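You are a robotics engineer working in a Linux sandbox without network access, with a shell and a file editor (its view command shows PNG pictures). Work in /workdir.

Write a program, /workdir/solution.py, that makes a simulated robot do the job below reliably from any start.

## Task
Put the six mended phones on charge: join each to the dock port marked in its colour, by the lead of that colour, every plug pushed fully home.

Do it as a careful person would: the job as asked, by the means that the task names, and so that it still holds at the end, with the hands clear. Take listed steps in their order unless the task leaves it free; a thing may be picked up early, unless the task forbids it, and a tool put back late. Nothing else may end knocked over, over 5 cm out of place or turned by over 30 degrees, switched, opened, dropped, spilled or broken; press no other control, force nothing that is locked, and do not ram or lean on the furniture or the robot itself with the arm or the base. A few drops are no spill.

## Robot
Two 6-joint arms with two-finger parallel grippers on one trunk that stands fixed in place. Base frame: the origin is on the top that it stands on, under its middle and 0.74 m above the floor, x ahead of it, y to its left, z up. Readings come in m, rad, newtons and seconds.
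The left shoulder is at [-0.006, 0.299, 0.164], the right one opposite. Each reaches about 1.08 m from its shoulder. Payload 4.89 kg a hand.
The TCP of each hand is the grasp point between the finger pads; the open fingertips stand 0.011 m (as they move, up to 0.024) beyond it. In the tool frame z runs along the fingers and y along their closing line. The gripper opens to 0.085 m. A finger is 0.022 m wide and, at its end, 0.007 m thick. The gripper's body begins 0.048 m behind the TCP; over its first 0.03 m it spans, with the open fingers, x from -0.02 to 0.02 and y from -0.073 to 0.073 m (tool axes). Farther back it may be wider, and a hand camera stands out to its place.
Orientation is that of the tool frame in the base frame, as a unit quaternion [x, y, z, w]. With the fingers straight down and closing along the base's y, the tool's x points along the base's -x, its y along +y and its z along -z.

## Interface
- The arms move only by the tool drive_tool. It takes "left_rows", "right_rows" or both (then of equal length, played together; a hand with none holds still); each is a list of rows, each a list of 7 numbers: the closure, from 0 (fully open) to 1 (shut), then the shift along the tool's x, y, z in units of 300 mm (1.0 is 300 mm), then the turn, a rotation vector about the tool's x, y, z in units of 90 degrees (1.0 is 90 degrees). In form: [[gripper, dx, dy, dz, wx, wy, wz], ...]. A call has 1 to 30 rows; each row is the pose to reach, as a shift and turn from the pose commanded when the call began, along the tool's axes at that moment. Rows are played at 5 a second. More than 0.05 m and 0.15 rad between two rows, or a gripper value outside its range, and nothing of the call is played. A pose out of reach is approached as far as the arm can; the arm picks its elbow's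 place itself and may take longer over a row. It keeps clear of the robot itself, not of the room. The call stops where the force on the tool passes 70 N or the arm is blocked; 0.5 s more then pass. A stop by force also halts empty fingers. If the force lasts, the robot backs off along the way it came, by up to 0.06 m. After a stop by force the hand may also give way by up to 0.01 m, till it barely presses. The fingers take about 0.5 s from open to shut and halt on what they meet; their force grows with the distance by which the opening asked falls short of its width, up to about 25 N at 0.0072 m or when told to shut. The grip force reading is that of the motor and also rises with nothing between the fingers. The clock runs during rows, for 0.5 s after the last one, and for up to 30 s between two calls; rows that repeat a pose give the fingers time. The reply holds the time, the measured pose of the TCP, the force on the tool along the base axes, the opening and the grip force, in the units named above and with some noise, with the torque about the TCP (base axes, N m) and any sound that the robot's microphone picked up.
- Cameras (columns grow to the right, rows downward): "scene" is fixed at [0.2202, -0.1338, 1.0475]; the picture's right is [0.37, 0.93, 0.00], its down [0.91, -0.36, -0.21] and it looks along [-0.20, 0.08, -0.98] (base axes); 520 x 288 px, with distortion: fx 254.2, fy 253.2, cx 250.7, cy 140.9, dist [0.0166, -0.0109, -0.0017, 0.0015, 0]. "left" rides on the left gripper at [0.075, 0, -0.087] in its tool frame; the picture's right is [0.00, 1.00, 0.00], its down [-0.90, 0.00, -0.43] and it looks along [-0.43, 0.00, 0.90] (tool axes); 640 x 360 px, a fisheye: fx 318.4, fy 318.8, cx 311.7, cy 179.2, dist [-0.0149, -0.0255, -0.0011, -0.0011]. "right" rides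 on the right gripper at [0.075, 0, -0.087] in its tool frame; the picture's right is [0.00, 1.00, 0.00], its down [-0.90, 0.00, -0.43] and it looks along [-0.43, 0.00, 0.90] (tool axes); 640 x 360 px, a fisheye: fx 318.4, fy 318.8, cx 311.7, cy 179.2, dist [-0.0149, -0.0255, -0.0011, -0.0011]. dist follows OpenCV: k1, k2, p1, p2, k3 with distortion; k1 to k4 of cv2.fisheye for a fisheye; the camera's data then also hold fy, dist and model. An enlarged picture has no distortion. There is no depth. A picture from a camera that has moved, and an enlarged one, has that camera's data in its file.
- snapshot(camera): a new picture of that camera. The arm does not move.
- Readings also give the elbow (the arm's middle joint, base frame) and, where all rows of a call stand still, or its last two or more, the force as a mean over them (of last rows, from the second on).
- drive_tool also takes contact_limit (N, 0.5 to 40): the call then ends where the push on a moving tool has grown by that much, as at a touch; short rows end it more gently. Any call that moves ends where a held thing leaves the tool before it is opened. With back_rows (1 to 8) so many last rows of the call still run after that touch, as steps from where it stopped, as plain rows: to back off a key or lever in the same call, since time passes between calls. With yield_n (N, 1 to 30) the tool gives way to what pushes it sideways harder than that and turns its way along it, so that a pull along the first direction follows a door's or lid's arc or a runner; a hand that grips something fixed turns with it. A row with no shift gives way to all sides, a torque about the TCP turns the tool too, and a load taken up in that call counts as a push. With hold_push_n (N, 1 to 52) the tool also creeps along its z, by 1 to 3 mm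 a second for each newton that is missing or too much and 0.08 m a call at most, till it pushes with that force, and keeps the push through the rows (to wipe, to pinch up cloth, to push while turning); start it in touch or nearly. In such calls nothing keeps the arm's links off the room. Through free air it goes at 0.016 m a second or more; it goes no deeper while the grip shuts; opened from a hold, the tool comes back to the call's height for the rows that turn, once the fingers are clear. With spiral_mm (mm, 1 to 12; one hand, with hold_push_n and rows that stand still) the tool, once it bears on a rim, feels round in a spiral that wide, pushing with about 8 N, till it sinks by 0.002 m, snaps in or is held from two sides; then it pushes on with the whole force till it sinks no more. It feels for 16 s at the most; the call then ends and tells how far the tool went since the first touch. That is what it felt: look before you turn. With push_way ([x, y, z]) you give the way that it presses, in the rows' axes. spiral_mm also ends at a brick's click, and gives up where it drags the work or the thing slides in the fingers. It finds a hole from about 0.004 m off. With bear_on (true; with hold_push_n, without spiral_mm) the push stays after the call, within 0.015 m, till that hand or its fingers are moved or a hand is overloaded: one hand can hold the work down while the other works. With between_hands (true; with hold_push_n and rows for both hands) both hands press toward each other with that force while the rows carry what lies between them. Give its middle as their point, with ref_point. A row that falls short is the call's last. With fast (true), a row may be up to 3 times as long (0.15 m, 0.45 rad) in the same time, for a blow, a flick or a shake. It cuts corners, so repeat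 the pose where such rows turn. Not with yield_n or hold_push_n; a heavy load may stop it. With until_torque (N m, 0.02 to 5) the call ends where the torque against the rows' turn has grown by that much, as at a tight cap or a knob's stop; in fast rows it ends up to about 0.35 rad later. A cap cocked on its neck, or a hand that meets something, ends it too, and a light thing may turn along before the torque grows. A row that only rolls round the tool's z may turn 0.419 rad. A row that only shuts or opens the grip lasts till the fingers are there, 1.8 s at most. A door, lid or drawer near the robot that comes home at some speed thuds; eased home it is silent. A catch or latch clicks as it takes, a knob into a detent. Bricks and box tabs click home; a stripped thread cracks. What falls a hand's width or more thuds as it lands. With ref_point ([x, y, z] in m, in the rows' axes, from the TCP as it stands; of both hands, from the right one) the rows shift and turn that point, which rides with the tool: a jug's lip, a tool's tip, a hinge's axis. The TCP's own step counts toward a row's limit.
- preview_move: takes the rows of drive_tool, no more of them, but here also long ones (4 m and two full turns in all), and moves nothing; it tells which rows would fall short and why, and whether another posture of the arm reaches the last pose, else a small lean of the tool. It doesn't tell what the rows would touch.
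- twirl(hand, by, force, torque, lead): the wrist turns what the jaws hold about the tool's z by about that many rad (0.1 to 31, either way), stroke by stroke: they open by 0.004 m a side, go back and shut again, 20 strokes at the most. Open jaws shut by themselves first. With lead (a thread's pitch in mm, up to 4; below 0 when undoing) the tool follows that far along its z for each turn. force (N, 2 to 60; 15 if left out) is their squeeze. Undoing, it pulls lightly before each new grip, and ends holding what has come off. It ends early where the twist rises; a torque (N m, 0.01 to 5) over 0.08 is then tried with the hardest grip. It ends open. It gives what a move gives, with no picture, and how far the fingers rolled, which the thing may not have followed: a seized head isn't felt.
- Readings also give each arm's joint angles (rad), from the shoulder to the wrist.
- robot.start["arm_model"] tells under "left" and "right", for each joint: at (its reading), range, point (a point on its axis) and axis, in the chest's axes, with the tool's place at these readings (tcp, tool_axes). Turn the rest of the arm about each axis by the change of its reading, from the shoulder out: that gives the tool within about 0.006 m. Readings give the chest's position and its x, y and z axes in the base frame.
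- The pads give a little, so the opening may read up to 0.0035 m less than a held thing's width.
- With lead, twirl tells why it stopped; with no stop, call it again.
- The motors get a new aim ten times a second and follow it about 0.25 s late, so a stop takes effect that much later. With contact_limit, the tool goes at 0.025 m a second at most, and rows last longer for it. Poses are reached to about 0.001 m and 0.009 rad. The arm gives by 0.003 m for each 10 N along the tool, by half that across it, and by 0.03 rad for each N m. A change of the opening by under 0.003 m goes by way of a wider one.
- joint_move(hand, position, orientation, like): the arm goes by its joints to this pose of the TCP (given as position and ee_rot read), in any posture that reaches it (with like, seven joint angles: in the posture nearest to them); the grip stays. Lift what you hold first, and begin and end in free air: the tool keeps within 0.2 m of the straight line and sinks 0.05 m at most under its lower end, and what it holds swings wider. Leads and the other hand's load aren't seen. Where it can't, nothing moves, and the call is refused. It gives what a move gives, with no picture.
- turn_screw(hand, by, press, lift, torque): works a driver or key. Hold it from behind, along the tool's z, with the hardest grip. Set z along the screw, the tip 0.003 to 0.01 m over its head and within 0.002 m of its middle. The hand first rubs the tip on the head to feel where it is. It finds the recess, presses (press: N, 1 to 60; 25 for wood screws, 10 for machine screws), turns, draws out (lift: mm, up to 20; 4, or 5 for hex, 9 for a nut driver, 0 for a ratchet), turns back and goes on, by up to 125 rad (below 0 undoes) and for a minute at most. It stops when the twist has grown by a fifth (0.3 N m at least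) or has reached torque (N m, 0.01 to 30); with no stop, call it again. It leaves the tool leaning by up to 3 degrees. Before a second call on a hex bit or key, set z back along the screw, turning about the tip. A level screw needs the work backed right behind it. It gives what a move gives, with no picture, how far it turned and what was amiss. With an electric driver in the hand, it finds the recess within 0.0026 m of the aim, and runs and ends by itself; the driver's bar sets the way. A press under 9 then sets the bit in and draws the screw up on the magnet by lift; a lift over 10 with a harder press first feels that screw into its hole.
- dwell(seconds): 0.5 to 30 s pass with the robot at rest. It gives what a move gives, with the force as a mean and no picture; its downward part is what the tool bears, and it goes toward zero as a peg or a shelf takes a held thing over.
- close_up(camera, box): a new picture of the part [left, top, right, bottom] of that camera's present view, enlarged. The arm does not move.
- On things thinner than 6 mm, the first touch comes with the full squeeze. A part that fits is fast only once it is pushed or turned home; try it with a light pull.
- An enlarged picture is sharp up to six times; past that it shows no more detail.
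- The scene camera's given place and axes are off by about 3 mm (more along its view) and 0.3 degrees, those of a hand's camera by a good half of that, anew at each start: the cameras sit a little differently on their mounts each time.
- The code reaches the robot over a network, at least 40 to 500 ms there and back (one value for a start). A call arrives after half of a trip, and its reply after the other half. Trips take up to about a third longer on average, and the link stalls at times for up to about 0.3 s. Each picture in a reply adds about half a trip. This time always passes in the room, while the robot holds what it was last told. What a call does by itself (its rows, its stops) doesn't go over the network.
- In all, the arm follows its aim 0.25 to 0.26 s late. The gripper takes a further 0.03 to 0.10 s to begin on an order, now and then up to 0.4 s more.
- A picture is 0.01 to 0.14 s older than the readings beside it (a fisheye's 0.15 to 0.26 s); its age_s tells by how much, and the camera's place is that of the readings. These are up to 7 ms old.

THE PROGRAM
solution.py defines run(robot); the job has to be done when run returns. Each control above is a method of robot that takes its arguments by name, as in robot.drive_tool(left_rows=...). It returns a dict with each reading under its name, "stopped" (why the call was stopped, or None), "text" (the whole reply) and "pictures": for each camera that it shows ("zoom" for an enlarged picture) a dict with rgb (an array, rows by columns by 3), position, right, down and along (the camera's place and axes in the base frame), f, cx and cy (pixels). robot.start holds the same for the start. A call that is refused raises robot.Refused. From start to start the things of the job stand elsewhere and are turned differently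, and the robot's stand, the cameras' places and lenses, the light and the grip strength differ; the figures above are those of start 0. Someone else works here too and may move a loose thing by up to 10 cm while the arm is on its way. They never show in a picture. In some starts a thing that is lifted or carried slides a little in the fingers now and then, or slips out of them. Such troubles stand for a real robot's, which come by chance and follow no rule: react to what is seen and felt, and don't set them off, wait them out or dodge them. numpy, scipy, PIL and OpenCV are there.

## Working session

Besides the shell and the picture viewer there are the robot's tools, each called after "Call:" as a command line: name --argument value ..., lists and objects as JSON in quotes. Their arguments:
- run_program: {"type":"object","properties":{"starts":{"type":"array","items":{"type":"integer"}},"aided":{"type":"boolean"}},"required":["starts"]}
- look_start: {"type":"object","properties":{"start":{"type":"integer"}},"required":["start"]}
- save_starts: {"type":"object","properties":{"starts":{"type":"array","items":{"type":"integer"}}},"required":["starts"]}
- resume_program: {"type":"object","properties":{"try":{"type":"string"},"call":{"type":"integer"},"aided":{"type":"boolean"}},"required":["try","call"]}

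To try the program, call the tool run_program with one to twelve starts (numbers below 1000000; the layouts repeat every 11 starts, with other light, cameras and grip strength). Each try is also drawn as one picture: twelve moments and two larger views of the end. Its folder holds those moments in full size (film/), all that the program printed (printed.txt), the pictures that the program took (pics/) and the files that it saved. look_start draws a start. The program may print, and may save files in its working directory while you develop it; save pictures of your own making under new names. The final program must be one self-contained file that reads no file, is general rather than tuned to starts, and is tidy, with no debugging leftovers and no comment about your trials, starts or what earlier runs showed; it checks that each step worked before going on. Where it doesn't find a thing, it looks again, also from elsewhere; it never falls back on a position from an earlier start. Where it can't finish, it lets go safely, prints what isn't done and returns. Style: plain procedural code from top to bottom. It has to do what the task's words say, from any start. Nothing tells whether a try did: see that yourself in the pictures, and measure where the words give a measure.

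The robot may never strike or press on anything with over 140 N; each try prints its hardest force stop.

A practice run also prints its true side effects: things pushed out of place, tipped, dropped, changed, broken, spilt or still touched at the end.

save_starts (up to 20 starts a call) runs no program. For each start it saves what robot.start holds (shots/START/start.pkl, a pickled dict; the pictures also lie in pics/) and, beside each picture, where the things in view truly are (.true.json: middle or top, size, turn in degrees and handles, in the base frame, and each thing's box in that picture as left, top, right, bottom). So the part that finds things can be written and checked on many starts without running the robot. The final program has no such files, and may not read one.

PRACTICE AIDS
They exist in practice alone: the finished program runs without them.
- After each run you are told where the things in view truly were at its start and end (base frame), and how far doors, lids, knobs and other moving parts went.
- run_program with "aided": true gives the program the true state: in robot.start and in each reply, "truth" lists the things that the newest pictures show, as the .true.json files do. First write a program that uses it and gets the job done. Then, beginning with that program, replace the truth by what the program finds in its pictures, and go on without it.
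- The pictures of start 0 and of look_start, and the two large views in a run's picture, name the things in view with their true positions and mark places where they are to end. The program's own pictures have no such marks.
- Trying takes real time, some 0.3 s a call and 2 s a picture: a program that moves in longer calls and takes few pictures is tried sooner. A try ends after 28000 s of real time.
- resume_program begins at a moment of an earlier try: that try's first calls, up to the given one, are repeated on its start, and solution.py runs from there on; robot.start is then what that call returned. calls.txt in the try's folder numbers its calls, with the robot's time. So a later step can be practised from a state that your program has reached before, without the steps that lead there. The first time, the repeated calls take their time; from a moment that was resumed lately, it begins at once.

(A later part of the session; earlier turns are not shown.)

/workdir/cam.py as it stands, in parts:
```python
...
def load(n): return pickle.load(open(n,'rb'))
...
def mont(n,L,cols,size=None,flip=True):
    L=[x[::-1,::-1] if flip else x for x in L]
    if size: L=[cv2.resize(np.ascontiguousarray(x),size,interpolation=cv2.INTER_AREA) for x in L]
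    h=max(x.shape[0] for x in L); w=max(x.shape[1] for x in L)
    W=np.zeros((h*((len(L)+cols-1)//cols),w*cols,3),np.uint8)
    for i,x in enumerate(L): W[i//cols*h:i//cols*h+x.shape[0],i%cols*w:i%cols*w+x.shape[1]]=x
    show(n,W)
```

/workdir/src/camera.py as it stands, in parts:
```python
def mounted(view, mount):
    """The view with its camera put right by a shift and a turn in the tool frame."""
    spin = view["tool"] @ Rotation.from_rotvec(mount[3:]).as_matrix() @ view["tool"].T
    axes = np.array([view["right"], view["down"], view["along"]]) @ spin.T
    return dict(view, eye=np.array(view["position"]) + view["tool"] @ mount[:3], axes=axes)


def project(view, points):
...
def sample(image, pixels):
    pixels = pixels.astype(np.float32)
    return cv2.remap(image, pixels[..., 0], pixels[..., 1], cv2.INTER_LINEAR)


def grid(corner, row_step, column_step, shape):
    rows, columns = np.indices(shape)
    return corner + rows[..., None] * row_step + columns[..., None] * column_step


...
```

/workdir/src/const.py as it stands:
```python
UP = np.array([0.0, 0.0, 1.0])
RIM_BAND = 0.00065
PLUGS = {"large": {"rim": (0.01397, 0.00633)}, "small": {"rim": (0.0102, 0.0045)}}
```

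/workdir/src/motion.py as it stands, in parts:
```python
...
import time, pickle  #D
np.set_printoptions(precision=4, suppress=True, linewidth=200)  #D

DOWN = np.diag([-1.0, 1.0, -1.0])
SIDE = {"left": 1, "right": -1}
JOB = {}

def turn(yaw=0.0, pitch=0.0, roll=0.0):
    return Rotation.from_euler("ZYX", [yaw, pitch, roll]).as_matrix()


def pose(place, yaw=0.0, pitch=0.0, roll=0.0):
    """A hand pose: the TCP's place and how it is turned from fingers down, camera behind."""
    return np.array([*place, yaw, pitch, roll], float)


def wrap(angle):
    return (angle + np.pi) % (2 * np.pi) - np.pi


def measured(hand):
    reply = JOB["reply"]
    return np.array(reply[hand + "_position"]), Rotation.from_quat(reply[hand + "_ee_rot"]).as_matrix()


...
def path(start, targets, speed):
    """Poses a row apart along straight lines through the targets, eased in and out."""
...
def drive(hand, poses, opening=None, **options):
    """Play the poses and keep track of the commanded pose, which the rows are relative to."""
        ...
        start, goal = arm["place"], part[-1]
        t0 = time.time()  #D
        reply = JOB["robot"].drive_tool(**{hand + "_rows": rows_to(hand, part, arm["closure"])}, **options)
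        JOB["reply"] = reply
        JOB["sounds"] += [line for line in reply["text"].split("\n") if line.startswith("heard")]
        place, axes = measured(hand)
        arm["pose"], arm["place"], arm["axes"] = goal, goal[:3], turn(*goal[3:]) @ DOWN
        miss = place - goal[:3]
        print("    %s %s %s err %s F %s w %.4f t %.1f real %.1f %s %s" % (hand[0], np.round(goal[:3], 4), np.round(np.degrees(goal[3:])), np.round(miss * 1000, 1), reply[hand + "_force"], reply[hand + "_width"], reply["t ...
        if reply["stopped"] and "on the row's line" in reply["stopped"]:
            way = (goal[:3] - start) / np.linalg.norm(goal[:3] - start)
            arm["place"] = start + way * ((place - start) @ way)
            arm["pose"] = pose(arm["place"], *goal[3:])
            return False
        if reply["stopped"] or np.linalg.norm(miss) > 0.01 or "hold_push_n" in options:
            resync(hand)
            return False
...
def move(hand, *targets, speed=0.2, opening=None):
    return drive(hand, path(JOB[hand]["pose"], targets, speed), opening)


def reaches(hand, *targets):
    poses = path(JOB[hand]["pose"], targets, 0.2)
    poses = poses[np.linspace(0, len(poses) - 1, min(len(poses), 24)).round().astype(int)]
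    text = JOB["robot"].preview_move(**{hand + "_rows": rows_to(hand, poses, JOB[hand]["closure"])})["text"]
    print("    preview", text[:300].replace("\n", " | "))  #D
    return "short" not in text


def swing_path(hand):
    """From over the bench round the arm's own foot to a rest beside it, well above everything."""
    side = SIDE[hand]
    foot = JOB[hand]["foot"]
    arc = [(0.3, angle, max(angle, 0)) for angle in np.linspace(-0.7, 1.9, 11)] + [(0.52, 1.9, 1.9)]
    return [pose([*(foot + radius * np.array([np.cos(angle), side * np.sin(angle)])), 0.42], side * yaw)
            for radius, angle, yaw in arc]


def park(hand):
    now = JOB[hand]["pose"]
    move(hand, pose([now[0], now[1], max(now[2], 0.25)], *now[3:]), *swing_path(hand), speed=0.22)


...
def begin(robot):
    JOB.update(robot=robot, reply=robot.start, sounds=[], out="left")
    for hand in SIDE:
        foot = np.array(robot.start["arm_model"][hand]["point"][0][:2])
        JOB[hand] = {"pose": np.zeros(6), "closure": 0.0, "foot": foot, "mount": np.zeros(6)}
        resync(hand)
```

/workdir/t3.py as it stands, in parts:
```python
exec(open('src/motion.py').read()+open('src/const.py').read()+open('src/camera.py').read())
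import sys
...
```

View /workdir/v/b.png

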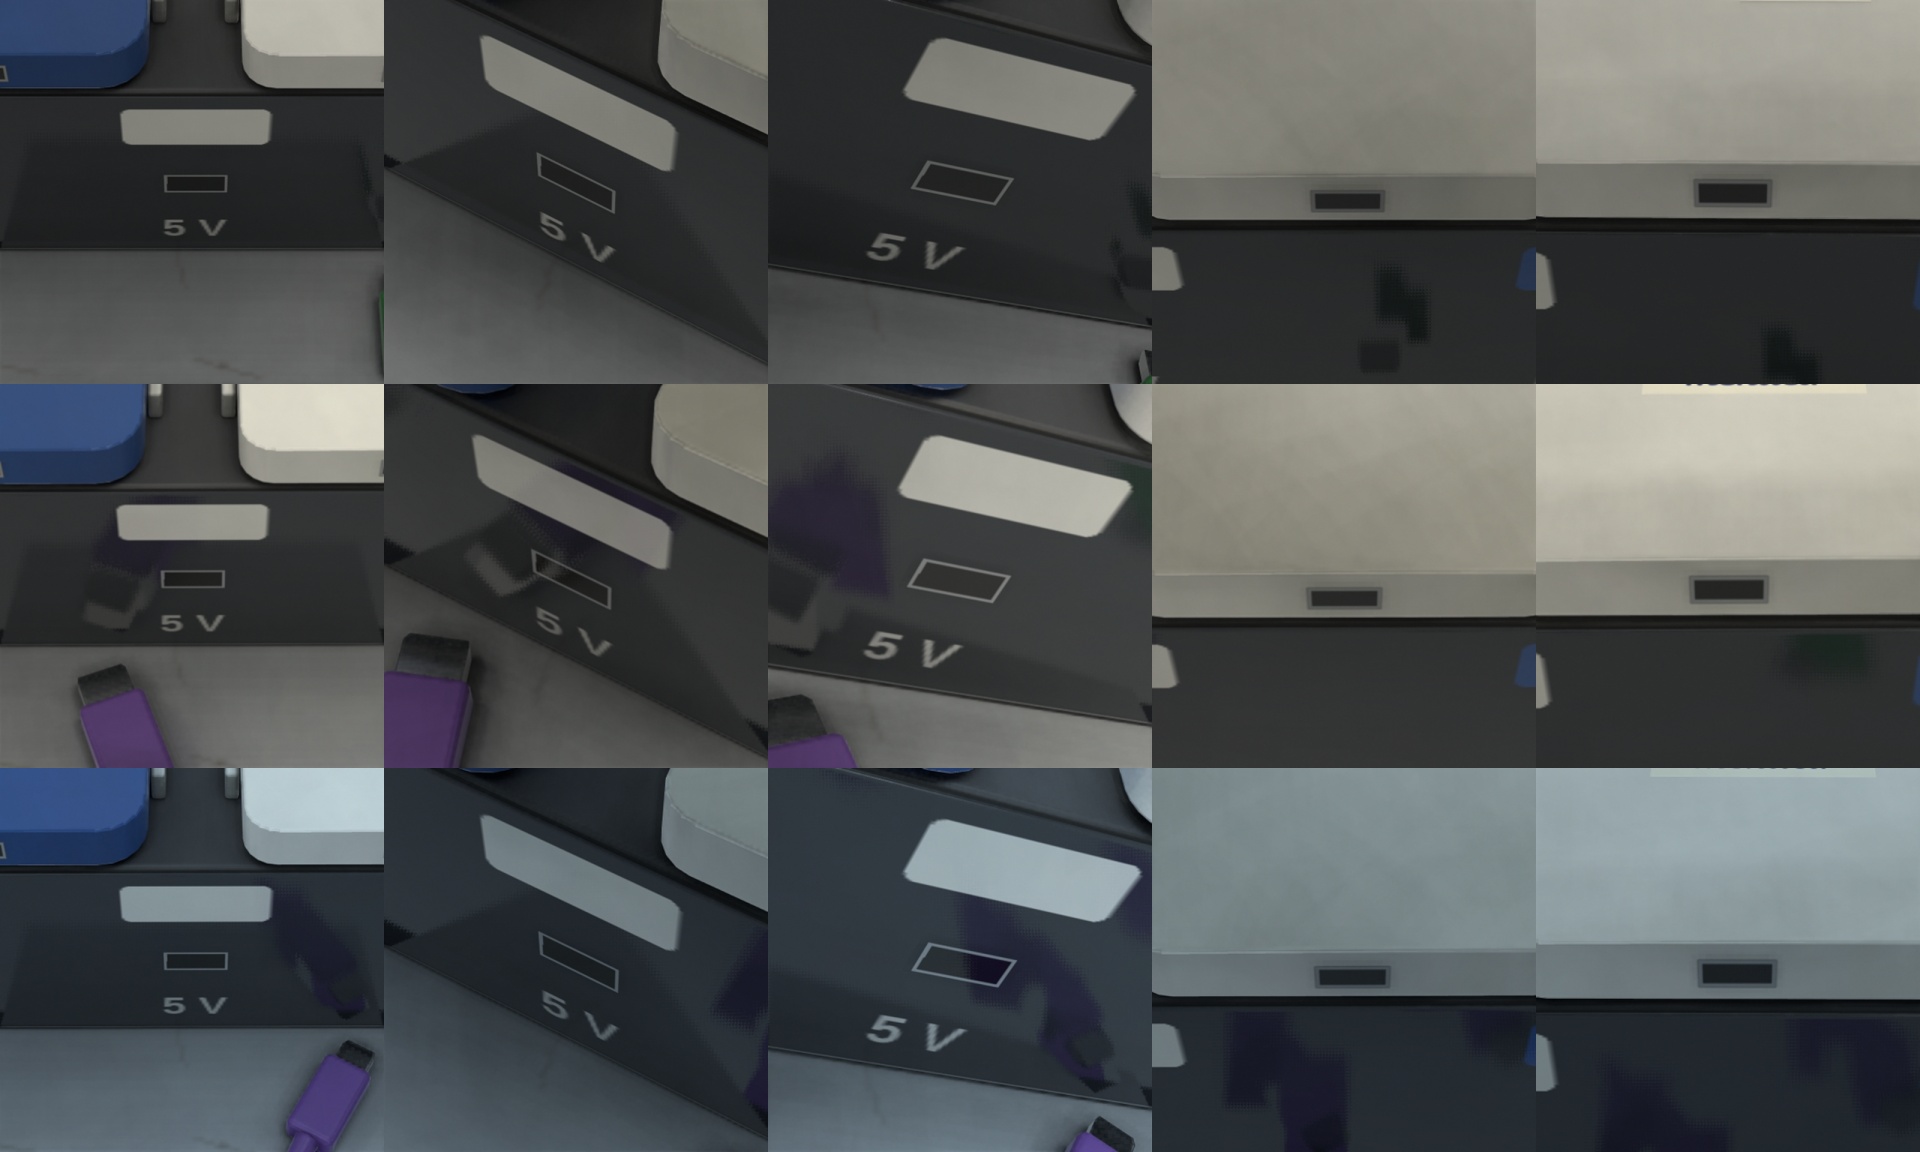

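```bash
cd /workdir; python - <<'E'
s=open('src/motion.py').read()
s=s.replace('''np.set_printoptions(precision=4, suppress=True, linewidth=200)  #D
''','''np.set_printoptions(precision=4, suppress=True, linewidth=200)  #D
def log(*a): open("log.txt", "a").write(" ".join(str(x) for x in a) + "\\n")  #D
''').replace('print("    %s %s %s err','log("    %s %s %s err').replace('print("    preview"','log("    preview"')
s=s.replace('''    arc = [(0.3, angle, max(angle, 0)) for angle in np.linspace(-0.7, 1.9, 11)] + [(0.52, 1.9, 1.9)]
    return [pose([*(foot + radius * np.array([np.cos(angle), side * np.sin(angle)])), 0.42], side * yaw)
            for radius, angle, yaw in arc]''','''    angles = np.linspace(-0.7, 2.6, 14)
    radii, heights = np.interp(angles, [0.7, 2.6], [0.3, 0.39]), np.interp(angles, [-0.7, 1.5], [0.36, 0.55])
    return [pose([*(foot + radius * np.array([np.cos(angle), side * np.sin(angle)])), height], side * max(angle - 0.5, 0))
            for angle, radius, height in zip(angles, radii, heights)]''')
s=s.replace('return "short" not in text','return "would fall short" not in text')
open('src/motion.py','w').write(s)
E
cat src/motion.py > solution.py; cat >> solution.py <<'E'
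def run(robot):
    begin(robot); d=np.radians
    park('right'); log(JOB['reply']['right_joint angles'],JOB['reply']['right_elbow'])
    h='left'
    move(h,pose([0.2,0,0.3]),pose([0.16,-0.2,0.12]))
    for x,y,a in [(0.112,-0.314,-33),(0.171,-0.313,-40),(0.2,-0.303,4),(0.086,-0.276,-28),(0.09,-0.267,18),(0.15,-0.33,0),(0.12,-0.32,0),(0.06,-0.29,0),(0.06,-0.29,-30),(0.064,-0.1,6),(0.06,0.101,-18),(0.081,0.012,-28),(0.099,0.042,0),(0.103,0.028,-11),(0.06,-0.06,0),(0.06,-0.06,-180),(0.081,0.012,-208),(0.049,0.152,-6),(0.115,0.202,-5),(0.19,0.19,0),(0.14,0.19,0)]:
        log(x,y,a); x-=0.003
        reaches(h,pose([0.17,y,0.12],d(a)),pose([x,y,0.12],d(a)),pose([x,y,0.025],d(a)))
    for w,z,a,y in [(0.016,0.0506,0,-0.207),(0.016,0.0506,0,-0.16),(0.026,0.0255,0,-0.207),(0.026,0.0255,12,-0.207),(0.026,0.0255,25,-0.22),(0.026,0.0255,40,-0.23),(0.026,0.0255,-25,-0.19),(0.012,0.091,0,-0.207)]:
        move(h,pose([0.168,y,0.1],d(a)),opening=w)
        move(h,pose([0.168,y,z],d(a)))
        drive(h,[pose([0.213,y,z],d(a))],contact_limit=4)
        log('TOUCH',w,z,a,y,measured(h)[0])
        move(h,pose([0.168,y,z],d(a)),pose([0.168,y,0.1],d(a)))
E
```

```text
(no output)
```

Call:
run_program --starts '[5]'

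```text
start 5: the program ran to its end; ended at 69 s after 56 calls; force stops 0; side effects: none; picture: runs/015_start5/film.png
truly, at the start (base frame, m): red charging lead middle [0.104, 0.004, 0.002]; red small plug middle [0.171, 0.06, 0.004], turned -65.0 degrees; red large plug middle [0.191, 0.018, 0.005], turned -65.0 degrees; yellow charging lead middle [-0.009, 0.278, 0.002]; yellow small plug middle [0.078, 0.263, 0.004], turned -115.0 degrees; yellow large plug middle [0.059, 0.221, 0.005], turned -115.0 degrees; green charging lead middle [-0.018, -0.126, 0.002]; green small plug middle [0.065, -0.1, 0.004], turned -88.0 degrees; green large plug middle [0.067, -0.146, 0.005], turned -88.0 degrees; blue charging lead middle [-0.013, 0.15, 0.002]; blue small plug middle [0.075, 0.145, 0.004], turned -108.0 degrees; blue large plug middle [0.06, 0.101, 0.005], turned -108.0 degrees; white charging lead middle [0.029, -0.266, 0.002]; white small plug middle [0.09, -0.203, 0.004], turned -59.0 degrees; white large plug middle [0.113, -0.243, 0.005], turned -59.0 degrees; purple charging lead middle [0.113, -0.079, 0.002]
truly, at the end (base frame, m): red charging lead middle [0.104, 0.004, 0.002]; red small plug middle [0.171, 0.06, 0.004], turned -65.0 degrees; red large plug middle [0.191, 0.018, 0.005], turned -65.0 degrees; yellow charging lead middle [-0.009, 0.278, 0.002]; yellow small plug middle [0.078, 0.263, 0.004], turned -115.0 degrees; yellow large plug middle [0.059, 0.221, 0.005], turned -115.0 degrees; green charging lead middle [-0.018, -0.126, 0.002]; green small plug middle [0.065, -0.1, 0.004], turned -88.0 degrees; green large plug middle [0.067, -0.146, 0.005], turned -88.0 degrees; blue charging lead middle [-0.013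, 0.15, 0.002]; blue small plug middle [0.075, 0.145, 0.004], turned -108.0 degrees; blue large plug middle [0.06, 0.101, 0.005], turned -108.0 degrees; white charging lead middle [0.029, -0.266, 0.002]; white small plug middle [0.09, -0.203, 0.004], turned -59.0 degrees; white large plug middle [0.113, -0.243, 0.005], turned -59.0 degrees; purple charging lead middle [0.113, -0.079, 0.002]
```

```bash
cd /workdir; grep -vE '^    l' runs/015*/log.txt | cut -c1-200 | sed 's/left hand would fall short: //; s/no clear posture reaches the last pose from here//' | paste -sd' ' | sed 's/ 0\.\([0-9]*\) \(-\?0\.[0-9]*\) \(-\?[0-9]*\)  /\n0.\1 \2 \3/g; s/TOUCH/\nTOUCH/g'
```

```text
    r [
0.2662 -0.646 0.4922] [-19.   0.   0.] err [-0.9 -0.5 -0.1] F [-0.5, 0.2, 0.3] w 0.0850 t 4.0 real 3.4       r [-0.2742 -0.621   0.55  ] [-120.    0.    0.] err [1.5 0.5 0.8] F [0.8, -0.9, 1.1] w 0.0850 t 8.0 real 3.2   [-2.951, -0.162, 0.0, 1.169, 1.014, 1.569, -0.852] [0.1274, -0.4161, 0.5805]
0.112 -0.314 -33   preview row 6, 7, 8, 9, 10, 11 (row 6: the arm would meet the other arm; short by 0.004 m and 0.017 rad; )
0.171 -0.313 -40   preview row 8, 9, 10, 11 (row 8: the arm would meet the other arm; short by 0.007 m and 0.017 rad; )
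0.2 -0.303 4   preview every row is in reach
0.086 -0.276 -28   preview row 7, 8, 9, 10, 11 (row 7: the arm would meet the other arm; short by 0.01 m and 0.0 rad; ; it does with the to
0.09 -0.267 18   preview row 9, 10 (row 9: the arm would meet the robot's body; short by 0.011 m and 0.0 rad; ; it does with the tool tur
0.15 -0.33 0   preview row 6, 7, 8, 9 (row 6: the arm would meet the other arm; short by 0.013 m and 0.0 rad; )
0.12 -0.32 0   preview row 5, 6, 7, 8, 9 (row 5: the arm would meet the other arm; short by 0.011 m and 0.0 rad; )
0.06 -0.29 0   preview row 5, 6, 7, 8, 9, 10 (row 5: the arm would meet the other arm; short by 0.017 m and 0.0 rad; )
0.06 -0.29 -30   preview row 7, 8, 9, 10, 11, 12 (row 7: the arm would meet the other arm; short by 0.025 m and 0.0 rad; )
0.064 -0.1 6   preview every row is in reach
0.06 0.101 -18   preview every row is in reach
0.081 0.012 -28   preview row 11, 12 (row 11: the arm would meet the robot's body; short by 0.023 m and 0.0 rad; )
0.099 0.042 0   preview every row is in reach
0.103 0.028 -11   preview every row is in reach
0.06 -0.06 0   preview row 10, 11 (row 10: the arm would meet the robot's body; short by 0.025 m and 0.0 rad; )
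0.06 -0.06 -180   preview row 20, 21, 22, 23, 24 (row 20: joint 6 at its end (1 is at the shoulder); short by 0.003 m and 1.152 rad; )
0.081 0.012 -208   preview row 18, 19, 20, 21, 22, 23, 24 (row 18: joint 6 at its end (1 is at the shoulder); short by 0.002 m and 1.012 rad; no clear posture reaches the last pose from h
0.049 0.152 -6   preview every row is in reach
0.115 0.202 -5   preview row 15, 16 (row 15: the arm would meet the robot's body; short by 0.017 m and 0.0 rad; ; it does with the tool t
0.19 0.19 0   preview every row is in reach
0.14 0.19 0   preview row 15 (row 15: the arm would meet the robot's body; short by 0.011 m and 0.0 rad; ; it does with the tool turne 
TOUCH 0.016 0.0506 0 -0.207 [ 0.2057 -0.2067  0.0507] 
TOUCH 0.016 0.0506 0 -0.16 [ 0.2058 -0.1606  0.0509] 
TOUCH 0.026 0.0255 0 -0.207 [ 0.2031 -0.2082  0.0257] 
TOUCH 0.026 0.0255 12 -0.207 [ 0.1982 -0.2075  0.0262] 
TOUCH 0.026 0.0255 25 -0.22 [ 0.1882 -0.2197  0.0254] 
TOUCH 0.026 0.0255 40 -0.23 [ 0.1793 -0.2302  0.0264] 
TOUCH 0.026 0.0255 -25 -0.19 [ 0.1861 -0.1903  0.0256] 
TOUCH 0.012 0.091 0 -0.207 [ 0.2091 -0.2072  0.0915]
```

```bash
cd /workdir; cat > t4.py <<'E'
exec(open('src/motion.py').read()+open('src/const.py').read()+open('src/camera.py').read())
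from cam import show,mont
M=pickle.load(open('mounts.pkl','rb'))
def ld(s,n):
    c=pickle.load(open('%s/%s.pkl'%(s,n),'rb')); c['tool']=c['R']; return mounted(c,M[s])
def hs(rgb):
    a=(2*rgb[...,0]-rgb[...,1]-rgb[...,2])/2; b=(rgb[...,1]-rgb[...,2])*0.866
    return np.degrees(np.arctan2(b,a)),np.hypot(a,b)/rgb.mean(-1),rgb.mean(-1)
L=[]
for s in M:
    v=ld(s,'o0'); T=sample(v['rgb'],project(v,grid(np.array([0.03,-0.3,0]),np.array([.002,0,0]),np.array([0,.002,0]),(80,300)))).reshape(-1,3).astype(float)
    g=np.median(T/T.mean(1,keepdims=True),0); print(s,g,np.median(T))
    def col(v,P): return sample(v['rgb'],project(v,np.array([[P]])))[0,0]/g
    print(' phones',[tuple(np.round(hs(col(v,[0.24,y,0.075])),2).tolist()) for y in (0.236,0.147,0.058,-0.03,-0.118,-0.207)])
    d=ld(s,'d0')
    print(' labels',[tuple(np.round(hs(col(d,[0.2197,y,0.052])),2).tolist()) for y in (0.1045,0.192,0.016,-0.16,-0.072,-0.248)])
    for n in ('gl0','rs0','wl0'):
        c=ld(s,n); t=c['truth']; t=t['things'] if isinstance(t,dict) else t
        x=[x for x in t if x['name'].startswith({'g':'green large','r':'red small','w':'white large'}[n[0]])][0]
        a=np.radians(x['yaw']+90); f=np.array([np.cos(a),np.sin(a),0]); l=np.array([-f[1],f[0],0]); P=np.array(x['centre'])*[1,1,0]+[0,0,x['size'][1]-0.0015]
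        im=sample(c['rgb'],project(c,grid(P+f*0.025+l*0.012,-f*1e-4,-l*1e-4,(520,240)))).copy()
        print('  ',n,np.round(hs(im[250,120]/g),2))
        for k in range(0,520,10): im[k,:(12 if k%50==0 else 5)]=255
        for k in range(0,240,10): im[:(12 if k%50==20 else 5),k]=255
        L.append(im)
mont('a',[cv2.resize(x,None,fx=1.6,fy=1.6) for x in L[:5]],5,flip=False)
E
python t4.py
```

```text
runs/014_start1 [0.9958 1.0081 0.9957] 150.0
 phones [(2.6, 1.13, 89.47), (47.28, 0.87, 136.25), (125.0, 0.52, 76.57), (-139.4, 0.71, 89.05), (32.31, 0.06, 202.02), (-90.03, 0.47, 107.47)]
 labels [(0.4, 0.91, 62.42), (46.2, 0.67, 99.63), (128.56, 0.39, 59.94), (-138.23, 0.47, 77.36), (41.48, 0.05, 153.68), (-97.69, 0.26, 88.4)]
   gl0 [126.41   0.46  67.59]
   rs0 [ 1.5   1.02 76.44]
   wl0 [ 50.34   0.06 171.01]
runs/014_start2 [1.0038 1.0106 0.9849] 179.0
 phones [(2.75, 1.17, 99.84), (47.63, 0.89, 151.1), (123.63, 0.54, 84.53), (-139.5, 0.72, 97.66), (42.66, 0.06, 225.67), (-89.66, 0.47, 121.31)]
 labels [(1.59, 0.8, 67.6), (46.19, 0.62, 109.05), (129.19, 0.44, 61.27), (-137.88, 0.48, 83.86), (43.14, 0.04, 160.35), (-95.34, 0.31, 97.51)]
   gl0 [124.89   0.42  79.58]
   rs0 [ 1.95  1.13 82.88]
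   wl0 [ 37.16   0.06 190.  ]
runs/014_start5 [0.8947 1.0125 1.0922] 152.0
 phones [(1.42, 1.04, 95.87), (47.15, 0.81, 139.67), (126.02, 0.47, 80.71), (-139.28, 0.64, 94.46), (40.25, 0.06, 206.85), (-91.15, 0.44, 113.55)]
 labels [(0.35, 0.72, 54.38), (44.92, 0.61, 87.59), (93.12, 0.47, 40.93), (-139.62, 0.56, 65.66), (37.92, 0.06, 127.66), (-98.39, 0.33, 76.18)]
   gl0 [127.38   0.43  73.06]
   rs0 [ 1.03  1.06 70.66]
   wl0 [ 39.52   0.06 166.75]
```

View /workdir/v/a.png

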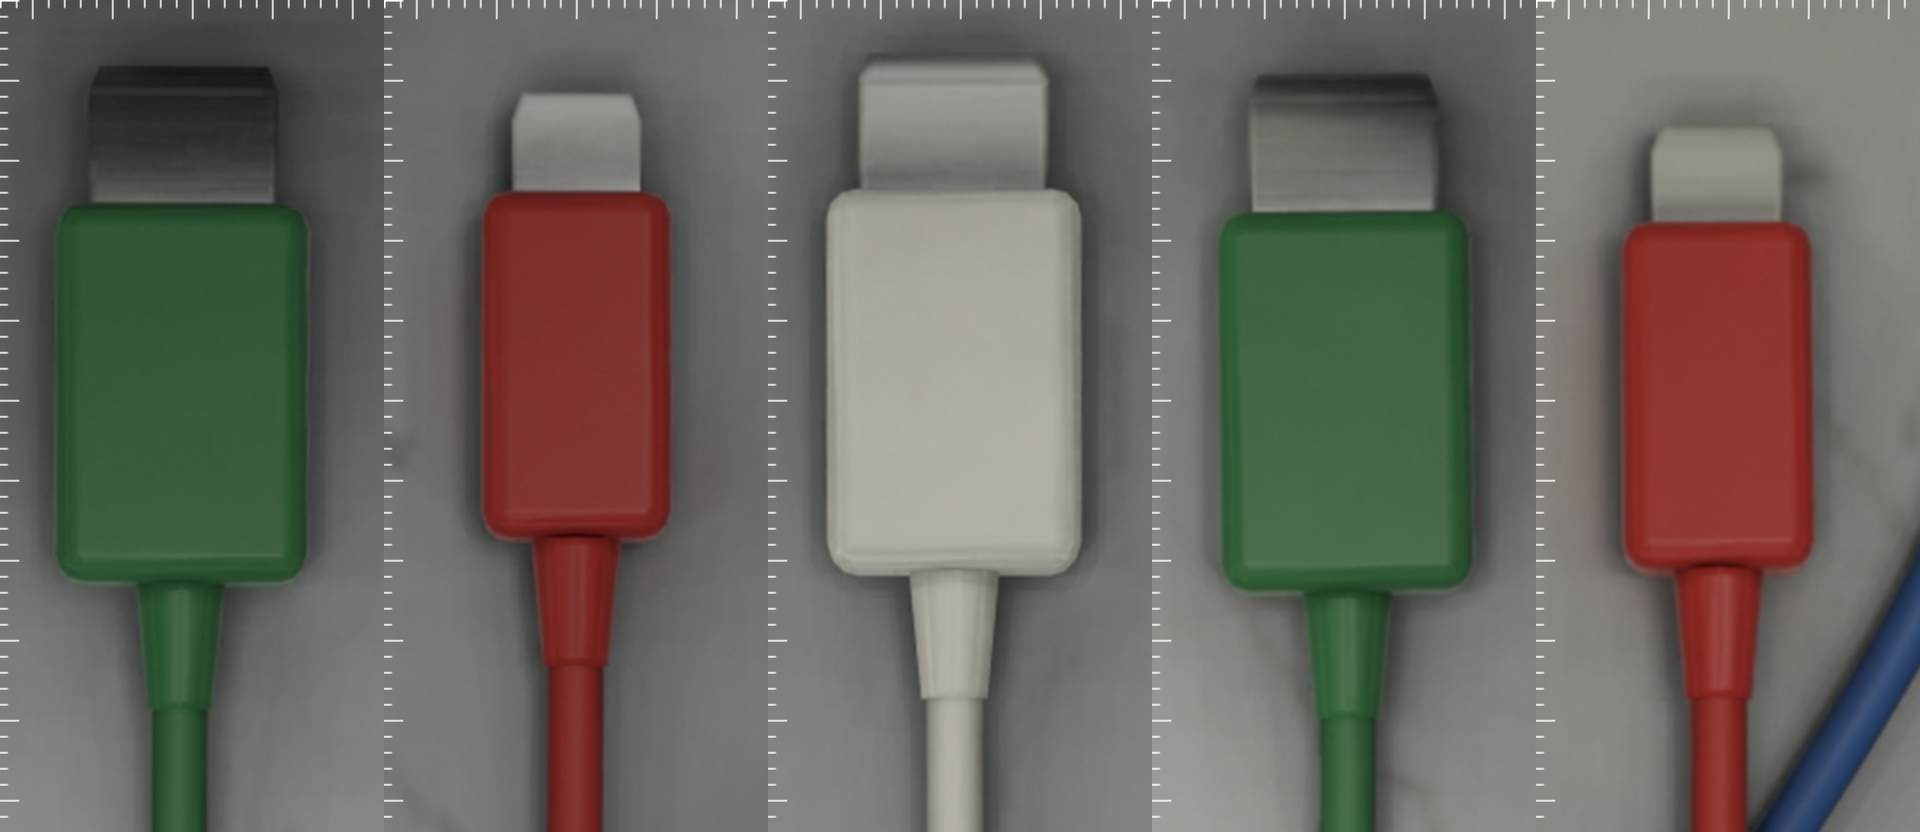

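```bash
cd /workdir; python - <<'E'
s=open('src/motion.py').read()
i=s.index('DOWN = '); j=s.index('\n\ndef turn')
open('src/head.py','w').write(s[:i])
open('src/motion.py','w').write(s[j:])
E
cat > src/const.py <<'E'
UP = np.array([0.0, 0.0, 1.0])
DOWN = np.diag([-1.0, 1.0, -1.0])
SIDE = {"left": 1, "right": -1}

# Hue (degrees) and saturation of each colour once the bench is balanced to grey.
COLOURS = {"red": (2, 1.05), "yellow": (47, 0.85), "green": (126, 0.45), "blue": (221, 0.68),
           "purple": (269, 0.45), "white": None}

# Length, width and height of a plug's body and metal tip, the size of its port's outline, and how far the
# body must stick out ahead of the TCP for the gripper to stay clear of the dock or the phone.
PLUGS = {"large": {"body": (0.0236, 0.0158, 0.009), "tip": (0.009, 0.012, 0.0045), "rim": (0.0138, 0.0063), "ahead": 0.0175},
         "small": {"body": (0.0217, 0.0118, 0.007), "tip": (0.0065, 0.0083, 0.0026), "rim": (0.0095, 0.0037), "ahead": 0.015}}
PORT_HEIGHT = {"large": 0.03, "small": 0.07}
RIM_BAND = 0.0006
LABEL_HEIGHT = 0.052
PHONE_TOP = 0.075
FINGERTIPS = 0.0238
SAFE_HEIGHT = 0.118
HANG_BACK, HANG_DOWN = 0.078, 0.293

JOB = {}
E
cat > src/camera.py <<'E'


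def mounted(view, mount):
    """The view with its camera put right by a shift and a turn in the tool frame."""
    spin = view["tool"] @ Rotation.from_rotvec(mount[3:]).as_matrix() @ view["tool"].T
    axes = np.array([view["right"], view["down"], view["along"]]) @ spin.T
    return dict(view, eye=np.array(view["position"]) + view["tool"] @ mount[:3], axes=axes)


def project(view, points):
    local = (np.asarray(points, float) - view["eye"]) @ view["axes"].T
    flat, depth = local[..., :2], local[..., 2:]
    if view.get("model") == "fisheye":
        radius = np.linalg.norm(flat, axis=-1, keepdims=True) + 1e-12
        angle = np.minimum(np.arctan2(radius, depth), 1.3)
        flat = flat / radius * angle * np.polyval([*view["dist"][::-1], 1], angle ** 2)
    else:
        flat = flat / np.maximum(depth, 1e-3)
    return flat * [view["f"], view.get("fy", view["f"])] + [view["cx"], view["cy"]]


def sample(image, pixels):
    pixels = pixels.astype(np.float32)
    return cv2.remap(image, pixels[..., 0], pixels[..., 1], cv2.INTER_LINEAR, borderMode=cv2.BORDER_REPLICATE)


def grid(corner, row_step, column_step, shape):
    rows, columns = np.indices(shape)
    return corner + rows[..., None] * row_step + columns[..., None] * column_step


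def ramp(value, low, high):
    return np.clip((value - low) / (high - low), 0, 1)


def take(hand, point=None, half=50):
    """A picture from the hand: the whole view, or the part round a point enlarged."""
    arm = JOB[hand]
    place, axes = measured(hand)
    if point is None:
        picture = JOB["robot"].snapshot(camera=hand)["pictures"][hand]
    else:
        middle = project(arm["lens"], axes.T @ (point - place))
        middle = np.clip(middle, half, np.array(arm["lens"]["rgb"].shape[1::-1]) - half).round().astype(int)
        box = [*(middle - half).tolist(), *(middle + half).tolist()]
        reply = JOB["robot"].close_up(camera=hand, box=box)
        picture = reply["pictures"]["zoom"]
        if reply.get("truth"): JOB["truth"] = reply["truth"]  #D
    view = mounted(dict(picture, tool=axes, tcp=place), arm["mount"])
    view["balanced"] = (view["rgb"] / arm["cast"]).astype(np.float32)
    JOB["count"] = JOB.get("count", 0) + 1; log("    view", JOB["count"]); pickle.dump(dict({k: v for k, v in view.items() if k not in ("balanced", "rgb")}, png=cv2.imencode(".jpg", view["rgb"][..., ::-1], [1, 97])[1], cast=arm["cast"], truth=JOB.get("truth"), hand=hand), open("v%03d.pkl" % JOB["count"], "wb"))  #D
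    return view


def colourness(rgb, colour):
    """About 1 on things of that colour and 0 elsewhere; for white, a log brightness."""
    light = rgb.mean(axis=-1) + 4
    a, b = rgb[..., 0] - (rgb[..., 1] + rgb[..., 2]) / 2, (rgb[..., 1] - rgb[..., 2]) * 0.866
    if colour == "white":
        return ((np.log(light) - 3 * np.maximum(np.hypot(a, b) / light - 0.12, 0)) / 0.3).astype(np.float32)
    hue, saturation = np.radians(COLOURS[colour][0]), COLOURS[colour][1]
    value = a * np.cos(hue) + b * np.sin(hue) - np.abs(b * np.cos(hue) - a * np.sin(hue))
    return np.clip(value / light / saturation, 0, 1).astype(np.float32)


def colour_masks(rgb, step):
    """Where each colour lies in a plan view with pixels of that size."""
    rgb = cv2.GaussianBlur(rgb, (0, 0), 0.0005 / step)
    masks = {colour: colourness(rgb, colour) > 0.4 for colour in COLOURS if colour != "white"}
    light = np.clip(rgb.mean(axis=-1), 0, 255).astype(np.uint8)
    bench = cv2.medianBlur(light, int(0.025 / step) * 2 + 1)
    masks["white"] = colourness(rgb, "white") > np.log(1.13 * np.maximum(bench, 0.7 * np.median(light)) + 4) / 0.3
    return masks


def rim_corners(view, guess, kind, span):
    """Find a port near the guess: how well it matches, and the corners of its outline in the picture.

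    A dock port shows as a bright rim on the dark face, a phone's port as a dark slot in a lighter rim."""
    step, across = 0.0001, JOB["across"]
    size = np.array(PLUGS[kind]["rim"]) / step
    shape = (2 * span / step + size[::-1] + 20).astype(int)
    corner = guess - (UP * shape[0] + across * shape[1]) * step / 2
    face = sample(view["balanced"], project(view, grid(corner, UP * step, across * step, shape)))
    grey = ndimage.gaussian_filter(face.min(axis=2) if kind == "large" else face.mean(axis=2), 0.7)
    band = RIM_BAND / step
    flanks = {-band / 2: 1, band / 2: -1} if kind == "large" else {0: 1}
    best = (-1.0,)
    for scale in np.arange(0.9, 1.11, 0.025):
        half = size * scale / 2
        reach = (half + (band / 2 + 5 if kind == "large" else band)).astype(int)
        columns, rows = (np.abs(np.arange(-r, r + 1)) for r in reach)
        shape = sum(-rise * np.outer(ramp(half[1] + at - rows, -0.5, 0.5), ramp(half[0] + at - columns, -0.5, 0.5))
                    for at, rise in flanks.items())
        _, match, _, spot = cv2.minMaxLoc(cv2.matchTemplate(grey, shape.astype(np.float32), cv2.TM_CCOEFF_NORMED))
        if match > best[0]:
            best = (match, spot + reach, half)
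    match, middle, half = best
    edges = np.zeros((2, 2))
    for axis in (0, 1):
        run = middle[1 - axis] + np.linspace(-1, 1, 31) * (half[1 - axis] - band - 1)
        for end, sign in enumerate((-1, 1)):
            for at, rise in flanks.items():
                line = middle[axis] + sign * (half[axis] + at + np.arange(-3, 3.01, 0.1))
                spots = np.broadcast_arrays(line[:, None], run[None])
                profile = ndimage.map_coordinates(grey, spots if axis else spots[::-1], order=3).mean(axis=1)
                edges[axis, end] += line[np.argmax(rise * np.gradient(profile))] / len(flanks)
    return match, project(view, [corner + (across * column + UP * row) * step for column in edges[0] for row in edges[1]])


def rim_model(middle, kind):
    width, height = PLUGS[kind]["rim"]
    return np.array([middle + JOB["across"] * a * width / 2 + UP * b * height / 2 for a in (-1, 1) for b in (-1, 1)])


def plug_parts(kind):
    """Points on a plug's body, strain relief and metal tip; the origin is the middle of the body's front."""
    body, tip = np.array(PLUGS[kind]["body"]), np.array(PLUGS[kind]["tip"])
    signs = np.array([[a, b, c] for a in (-1, 1) for b in (-1, 1) for c in (-1, 1)])
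    ball = np.array([[a, b, c] for a in (0, 0.4, 1) for b in (0, 0.4, 1) for c in (0, 0.4, 1) if max(a, b, c) == 1])
    ball = ball / np.linalg.norm(ball, axis=1, keepdims=True) * 0.0013
    circle = np.array([[0, np.cos(a), np.sin(a)] for a in np.arange(16) * np.pi / 8])
    return ((signs[:, None] * (body / 2 - 0.0013 + ball)).reshape(-1, 3) - [body[0] / 2, 0, 0],
            np.r_[circle * 0.00265 - [body[0], 0, 0], circle * 0.0021 - [body[0] + 0.008, 0, 0]],
            signs * (tip - [0.0008, 0, 0]) / 2 + [tip[0] / 2 - 0.0004, 0, 0])


def outline(view, parts, place, axes):
    """A plug's outline from this view: its points in the plug's frame, their outward directions in the
    picture (pixels a metre) and the part that each belongs to."""
    scale = view["f"] / ((place - view["eye"]) @ view["axes"][2])
    hulls, rings = [], []
    for cloud in parts:
        pixels = project(view, place + cloud @ axes.T).astype(np.float32)
        order = cv2.convexHull(pixels, returnPoints=False).ravel()
        hulls.append(pixels[order])
        ring = np.c_[cloud, pixels][np.r_[order, order[0]]]
        arc = np.r_[0, np.cumsum(np.linalg.norm(np.diff(ring[:, 3:], axis=0), axis=1))]
        at = np.arange(0, arc[-1], 0.001 * scale)
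        ring = np.array([np.interp(at, arc, column) for column in ring.T]).T
        along = np.roll(ring[:, 3:], -1, axis=0) - np.roll(ring[:, 3:], 1, axis=0)
        rings.append(np.c_[ring, along[:, ::-1] * [1, -1] / np.linalg.norm(along, axis=1, keepdims=True) * scale])
    rows = []
    for part, ring in enumerate(rings):
        cover = hulls[1 if part == 0 else 0]
        seen = np.array([cv2.pointPolygonTest(cover, spot, True) < -0.0006 * scale for spot in ring[:, 3:5].tolist()])
        if part == 1:
            seen &= ring[:, 0] > parts[1][:, 0].min() + 0.0004
        rows.append(np.c_[ring[seen], np.full(seen.sum(), part)])
    rows = np.concatenate(rows)
    return rows[:, :3], rows[:, 5:7], rows[:, 7]


def edge_maps(view, colour, place, blur):
    scale = view["f"] / ((place - view["eye"]) @ view["axes"][2])
    maps = colourness(view["balanced"], colour), np.log(view["balanced"].mean(axis=-1) + 8) / 0.3
    return [cv2.GaussianBlur(image, (0, 0), max(blur * scale, 0.7)) for image in maps]


def outline_fit(view, maps, colour, shape, places, axes, reach):
    """For each pose of a plug, from 0 to 1, how well its outline lies on the edges in the picture."""
    points, outward, part = shape
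    pixels = project(view, places[:, None] + points @ np.swapaxes(axes, -1, -2))
    tint, light = (sample(image, pixels - outward * reach) - sample(image, pixels + outward * reach) for image in maps)
    if colour == "white":
        tint = np.where((points[:, 0] > -0.001) & (part == 0), np.abs(tint), tint)
    return np.average(np.tanh(1.5 * np.where(part == 2, np.abs(light), tint)), axis=1, weights=np.where(part == 2, 0.3, 1))


def climb(fit, start, steps):
    """Search round the start for the best fit, in ever finer steps."""
    offsets = np.stack(np.meshgrid(*[np.arange(-2, 3) * step for step in steps]), axis=-1).reshape(-1, len(steps))
    for fineness in (1, 0.6, 0.35, 0.2, 0.1):
        trials = start + offsets * fineness
        scores = fit(trials)
        start = trials[np.argmax(scores)]
    return start, float(scores.max())


def fit_lying(view, colour, kind, middle, roll, floor, maps):
    """The best pose of a plug that lies flat or on its side with its body near this middle."""
    parts = plug_parts(kind)
    length, width, height = PLUGS[kind]["body"]
    middle = np.array([*middle[:2], floor + (width if roll else height) / 2])
    shifts = np.array([[along + length / 2, side, 0] for along in np.arange(-4, 5) * 0.0016 for side in (-0.0013, 0, 0.0013)])
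    best = (-1.0,)
    for yaw in np.arange(24) * np.pi / 12:
        axes, places = turn(yaw, 0, roll), middle + shifts @ turn(yaw).T
        scores = outline_fit(view, maps[0], colour, outline(view, parts, places[13], axes), places, axes, 0.0016)
        if scores.max() > best[0]:
            best = (scores.max(), places[np.argmax(scores)], yaw)
    _, place, yaw = best
    middle = place - turn(yaw)[:, 0] * length / 2

    def poses(trials):
        axes = Rotation.from_euler("ZX", np.c_[trials[:, 2], np.full(len(trials), roll)]).as_matrix()
        return middle + trials * [1, 1, 0] + axes[:, :, 0] * length / 2, axes

    found = np.array([0, 0, yaw])
    for images, reach, steps in ((maps[0], 0.0012, (0.0007, 0.0007, 0.05)), (maps[1], 0.0007, (0.0003, 0.0003, 0.02))):
        shape = outline(view, parts, *(column[0] for column in poses(found[None])))
        found, score = climb(lambda trials: outline_fit(view, images, colour, shape, *poses(trials), reach), found, steps)
    return {"kind": kind, "place": poses(found[None])[0][0], "yaw": wrap(found[2]), "roll": roll, "score": score}


def plan_view(views, points):
    """The pictures laid on these points, each point taken from the view that has it nearest its middle."""
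    pixels = [project(view, points) for view in views]
    off = np.array([np.abs(spots / view["rgb"].shape[1::-1] - 0.5).max(axis=-1) for view, spots in zip(views, pixels)])
    source = off.argmin(axis=0)
    rgb = np.choose(source[..., None], [sample(view["balanced"], spots) for view, spots in zip(views, pixels)])
    return rgb, np.where(off.min(axis=0) < 0.5, source, -1)


def find_plugs(views, source, points, mask, colour, floor=0.0):
    """The plugs of one colour among the thick places of its mask, by kind."""
    step = np.linalg.norm(points[1, 0] - points[0, 0])
    thick = ndimage.gaussian_filter(ndimage.distance_transform_edt(mask) * step, 0.002 / step)
    found, maps = [], {}
    for _ in range(8 if colour == "white" else 5):
        cell = np.unravel_index(np.argmax(thick), thick.shape)
        if thick[cell] < 0.0021:
            break
        thick[np.linalg.norm(points - points[cell], axis=-1) < 0.013] = 0
        view = views[source[cell]]
        if source[cell] not in maps:
            maps[source[cell]] = [edge_maps(view, colour, points[cell], blur) for blur in (0.0006, 0.0003)]
        fits = [fit_lying(view, colour, kind, points[cell], 0.0, floor, maps[source[cell]]) for kind in PLUGS]
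        if max(fit["score"] for fit in fits) < 0.7:
            fits += [fit_lying(view, colour, kind, points[cell], np.pi / 2, floor, maps[source[cell]]) for kind in PLUGS]
        log("      ", colour, np.round(points[cell][:2], 3), [round(f["score"], 2) for f in fits])  #D
        found.append(max(fits, key=lambda fit: fit["score"]))
    return {fit["kind"]: fit for fit in sorted(found, key=lambda fit: fit["score"]) if fit["score"] > 0.45}
E
cat > dev.py <<'E'
import glob,os,json
exec(''.join(open('/workdir/src/%s.py'%n).read() for n in ('head','const','motion','camera','dock','skills','plan') if os.path.exists('/workdir/src/%s.py'%n)))
from cam import show,mont
log=print
JOB['across']=np.array([0,1.,0]); JOB['inward']=np.array([1.,0,0]); JOB['yaw']=0.; JOB['face']=np.array([0.2197,0,0])
def things(v):
    t=v.get('truth') or []; t=t['things'] if isinstance(t,dict) else t
    return {x['name']:x for x in t}
def old(s,n,mount=np.zeros(6),cast=np.ones(3)):
    c=pickle.load(open('%s/%s.pkl'%(s,n),'rb')); c['tool']=c['R']; c=mounted(c,mount); c['balanced']=(c['rgb']/cast).astype(np.float32); return c
def ldv(s,n):
    c=pickle.load(open('%s/v%03d.pkl'%(glob.glob('/workdir/runs/'+s+'*')[0],n),'rb')); c['rgb']=cv2.imdecode(c['png'],1)[...,::-1].copy(); c['balanced']=(c['rgb']/c['cast']).astype(np.float32); return c
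def draw(v,kind,place,axes,im=None):
    im=v['rgb'].copy() if im is None else im
    P,N,part=outline(v,plug_parts(kind),place,axes)
    for p in project(v,place+P@axes.T): cv2.circle(im,tuple(np.round(p).astype(int).tolist()),1,(255,0,255),-1)
    return im
def cmp(fit,t):
    b,tp=PLUGS[fit['kind']]['body'][0],PLUGS[fit['kind']]['tip'][0]; f=turn(fit['yaw'])
    c=fit['place']+f[:,0]*(tp-b-0.008)/2
    return np.round(f.T@(c-t['centre'])*1000,1)[:2].tolist(),round(float(np.degrees(wrap(fit['yaw']-np.radians(t['yaw']+90))))),round(fit['score'],2),fit['roll']
E
cat > t5.py <<'E'
from dev import *
M=pickle.load(open('mounts.pkl','rb'))
C=dict(zip(M,np.array([[0.9958,1.0081,0.9957],[1.0038,1.0106,0.9849],[0.8947,1.0125,1.0922]])))
L=[]
for s in M:
    V=[old(s,'o%d'%i,M[s],C[s]) for i in (1,2,3)]; T={}
    for v in V: T.update(things(v))
    t0=time.time()
    P=grid(np.array([-0.03,-0.36,0.004]),np.array([.001,0,0]),np.array([0,.001,0]),(247,720))
    rgb,src=plan_view(V,P); masks=colour_masks(rgb,0.001)
    im=np.clip(rgb,0,255).astype(np.uint8); im[masks['white']]=(255,0,255); L.append(im)
    for col in COLOURS:
        F=find_plugs(V,src,P,masks[col]&(src>=0),col)
        print(col,[(k,cmp(f,T[col+' '+k+' plug']) if col+' '+k+' plug' in T else (f['place'],f['score'])) for k,f in F.items()])
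    print(time.time()-t0)
mont('a',L,1)
E
python t5.py
```

```text
       red [0.08  0.013] [0.82, 0.44]
       red [0.103 0.053] [0.39, 0.84]
red [('large', ([-0.2, 0.7], 0, 0.82, 0.0)), ('small', ([0.5, 0.5], 0, 0.84, 0.0))]
       yellow [0.107 0.237] [0.65, 0.37, 0.57, 0.32]
       yellow [0.096 0.281] [0.32, 0.64, 0.35, 0.64]
       yellow [0.083 0.277] [0.22, 0.47, 0.2, 0.45]
       yellow [0.095 0.232] [0.35, 0.29, 0.35, 0.3]
yellow [('small', ([2.6, -0.7], 1, 0.64, 0.0)), ('large', ([1.9, -0.5], 0, 0.65, 0.0))]
       green [ 0.192 -0.167] [0.69, 0.42, 0.51, 0.35]
       green [ 0.194 -0.121] [0.34, 0.71]
       green [ 0.179 -0.166] [0.52, 0.26, 0.47, 0.32]
green [('large', ([-1.0, 1.2], 0, 0.69, 0.0)), ('small', ([-0.4, 0.8], -1, 0.71, 0.0))]
       blue [0.198 0.214] [0.65, 0.4, 0.41, 0.31]
       blue [0.172 0.251] [0.23, 0.67, 0.32, 0.54]
       blue [0.187 0.207] [0.65, 0.28, 0.33, 0.3]
       blue [0.161 0.244] [0.29, 0.59, 0.27, 0.54]
blue [('small', ([1.2, -1.6], 0, 0.67, 0.0)), ('large', ([0.4, -1.7], 0, 0.65, 0.0))]
       purple [0.179 0.01 ] [0.83, 0.44]
       purple [0.184 0.056] [0.38, 0.82]
purple [('small', (array([0.1973, 0.0545, 0.0035]), 0.8208095539901339)), ('large', (array([0.1923, 0.0089, 0.0045]), 0.826325480429323))]
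       white [ 0.09  -0.241] [0.72, 0.78]
       white [ 0.184 -0.141] [0.3, 0.24, 0.27, 0.22]
       white [0.178 0.034] [0.22, 0.2, 0.19, 0.21]
       white [0.198 0.032] [0.27, 0.22, 0.24, 0.32]
       white [ 0.197 -0.142] [0.27, 0.25, 0.24, 0.24]
       white [ 0.095 -0.194] [0.26, 0.71]
       white [0.095 0.005] [0.41, 0.53, 0.68, 0.74]
       white [0.124 0.243] [0.38, 0.45, 0.47, 0.53]
white [('small', ([0.5, -46.5], -3, 0.78, 0.0))]
4.980260610580444
       red [0.097 0.043] [0.78, 0.43]
       red [0.094 0.09 ] [0.37, 0.77]
red [('small', ([-1.4, 0.8], 0, 0.77, 0.0)), ('large', ([-1.2, 0.9], 1, 0.78, 0.0))]
       yellow [0.075 0.222] [0.57, 0.37, 0.48, 0.31]
       yellow [0.05 0.26] [0.29, 0.62, 0.31, 0.62]
       yellow [0.04  0.251] [0.31, 0.62, 0.36, 0.62]
       yellow [0.065 0.213] [0.47, 0.27, 0.45, 0.29]
yellow [('large', ([-1.0, 0.6], 0, 0.57, 0.0)), ('small', ([-0.7, 0.3], 1, 0.62, 0.0))]
       green [ 0.175 -0.178] [0.59, 0.46, 0.5, 0.38]
       green [ 0.157 -0.135] [0.3, 0.62, 0.52, 0.51]
green [('large', ([-0.4, 0.5], 0, 0.59, 0.0)), ('small', ([-0.7, 0.4], 0, 0.62, 0.0))]
       blue [0.168 0.043] [0.79, 0.43]
       blue [0.189 0.084] [0.37, 0.77]
blue [('small', ([-1.1, 0.4], 0, 0.77, 0.0)), ('large', ([-1.6, 0.5], 0, 0.79, 0.0))]
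       purple [ 0.191 -0.056] [0.75, 0.41]
       purple [ 0.173 -0.013] [0.38, 0.79]
       purple [ 0.179 -0.061] [0.7, 0.23]
purple [('large', (array([ 0.2013, -0.0519,  0.0045]), 0.7519642560909171)), ('small', (array([ 0.1847, -0.0089,  0.0035]), 0.7917018286528175))]
       white [ 0.089 -0.268] [0.67, 0.75]
       white [0.082 0.063] [0.42, 0.3, 0.32, 0.3]
       white [ 0.078 -0.222] [0.46, 0.86]
       white [0.081 0.024] [0.33, 0.33, 0.33, 0.31]
       white [0.182 0.061] [0.25, 0.27, 0.25, 0.21]
       white [0.095 0.062] [0.51, 0.45, 0.42, 0.46]
       white [ 0.177 -0.036] [0.19, 0.23, 0.26, 0.19]
white [('large', ([-57.3, 321.8], -30, 0.51, 0.0)), ('small', ([0.5, 1.0], 1, 0.86, 0.0))]
4.182349920272827
       red [0.189 0.018] [0.83, 0.45]
       red [0.173 0.061] [0.38, 0.83]
red [('large', ([-0.2, 0.6], 0, 0.83, 0.0)), ('small', ([-0.1, -0.1], 0, 0.83, 0.0))]
       yellow [0.057 0.222] [0.59, 0.42, 0.36, 0.34]
       yellow [0.078 0.262] [0.26, 0.66, 0.39, 0.52]
       yellow [0.045 0.227] [0.49, 0.27, 0.34, 0.31]
       yellow [0.066 0.268] [0.33, 0.58, 0.38, 0.48]
yellow [('large', ([-0.8, -0.5], 1, 0.59, 0.0)), ('small', ([-1.2, -0.8], 1, 0.66, 0.0))]
       green [ 0.067 -0.146] [0.63, 0.46, 0.43, 0.37]
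       green [ 0.062 -0.1  ] [0.36, 0.78]
       green [ 0.075 -0.099] [0.36, 0.78]
       green [ 0.054 -0.145] [0.48, 0.36, 0.34, 0.34]
green [('large', ([0.2, 0.5], -1, 0.63, 0.0)), ('small', ([0.6, 0.2], 0, 0.78, 0.0))]
       blue [0.059 0.101] [0.71, 0.48]
       blue [0.074 0.144] [0.34, 0.72]
blue [('large', ([-0.6, -0.2], 0, 0.71, 0.0)), ('small', ([-0.9, -1.1], 0, 0.72, 0.0))]
       purple [ 0.174 -0.141] [0.63, 0.42, 0.42, 0.25]
       purple [ 0.198 -0.102] [0.36, 0.79]
       purple [ 0.163 -0.134] [0.63, 0.37, 0.25, 0.3]
purple [('large', (array([ 0.1832, -0.1464,  0.0045]), 0.627820724398835)), ('small', (array([ 0.2071, -0.1073,  0.0035]), 0.7934238744272648))]
       white [ 0.114 -0.243] [0.79, 0.73]
       white [ 0.183 -0.118] [0.24, 0.23, 0.21, 0.21]
       white [ 0.092 -0.202] [0.41, 0.85]
       white [ 0.082 -0.02 ] [0.42, 0.34, 0.29, 0.3]
       white [0.178 0.036] [0.28, 0.26, 0.25, 0.22]
       white [ 0.199 -0.123] [0.27, 0.25, 0.25, 0.22]
       white [ 0.083 -0.145] [0.34, 0.35, 0.35, 0.63]
       white [ 0.128 -0.234] [0.41, 0.54, 0.56, 0.57]
white [('small', ([0.9, 0.3], 0, 0.85, 0.0)), ('large', ([2.3, 1.0], 1, 0.79, 0.0))]
4.868960380554199
```

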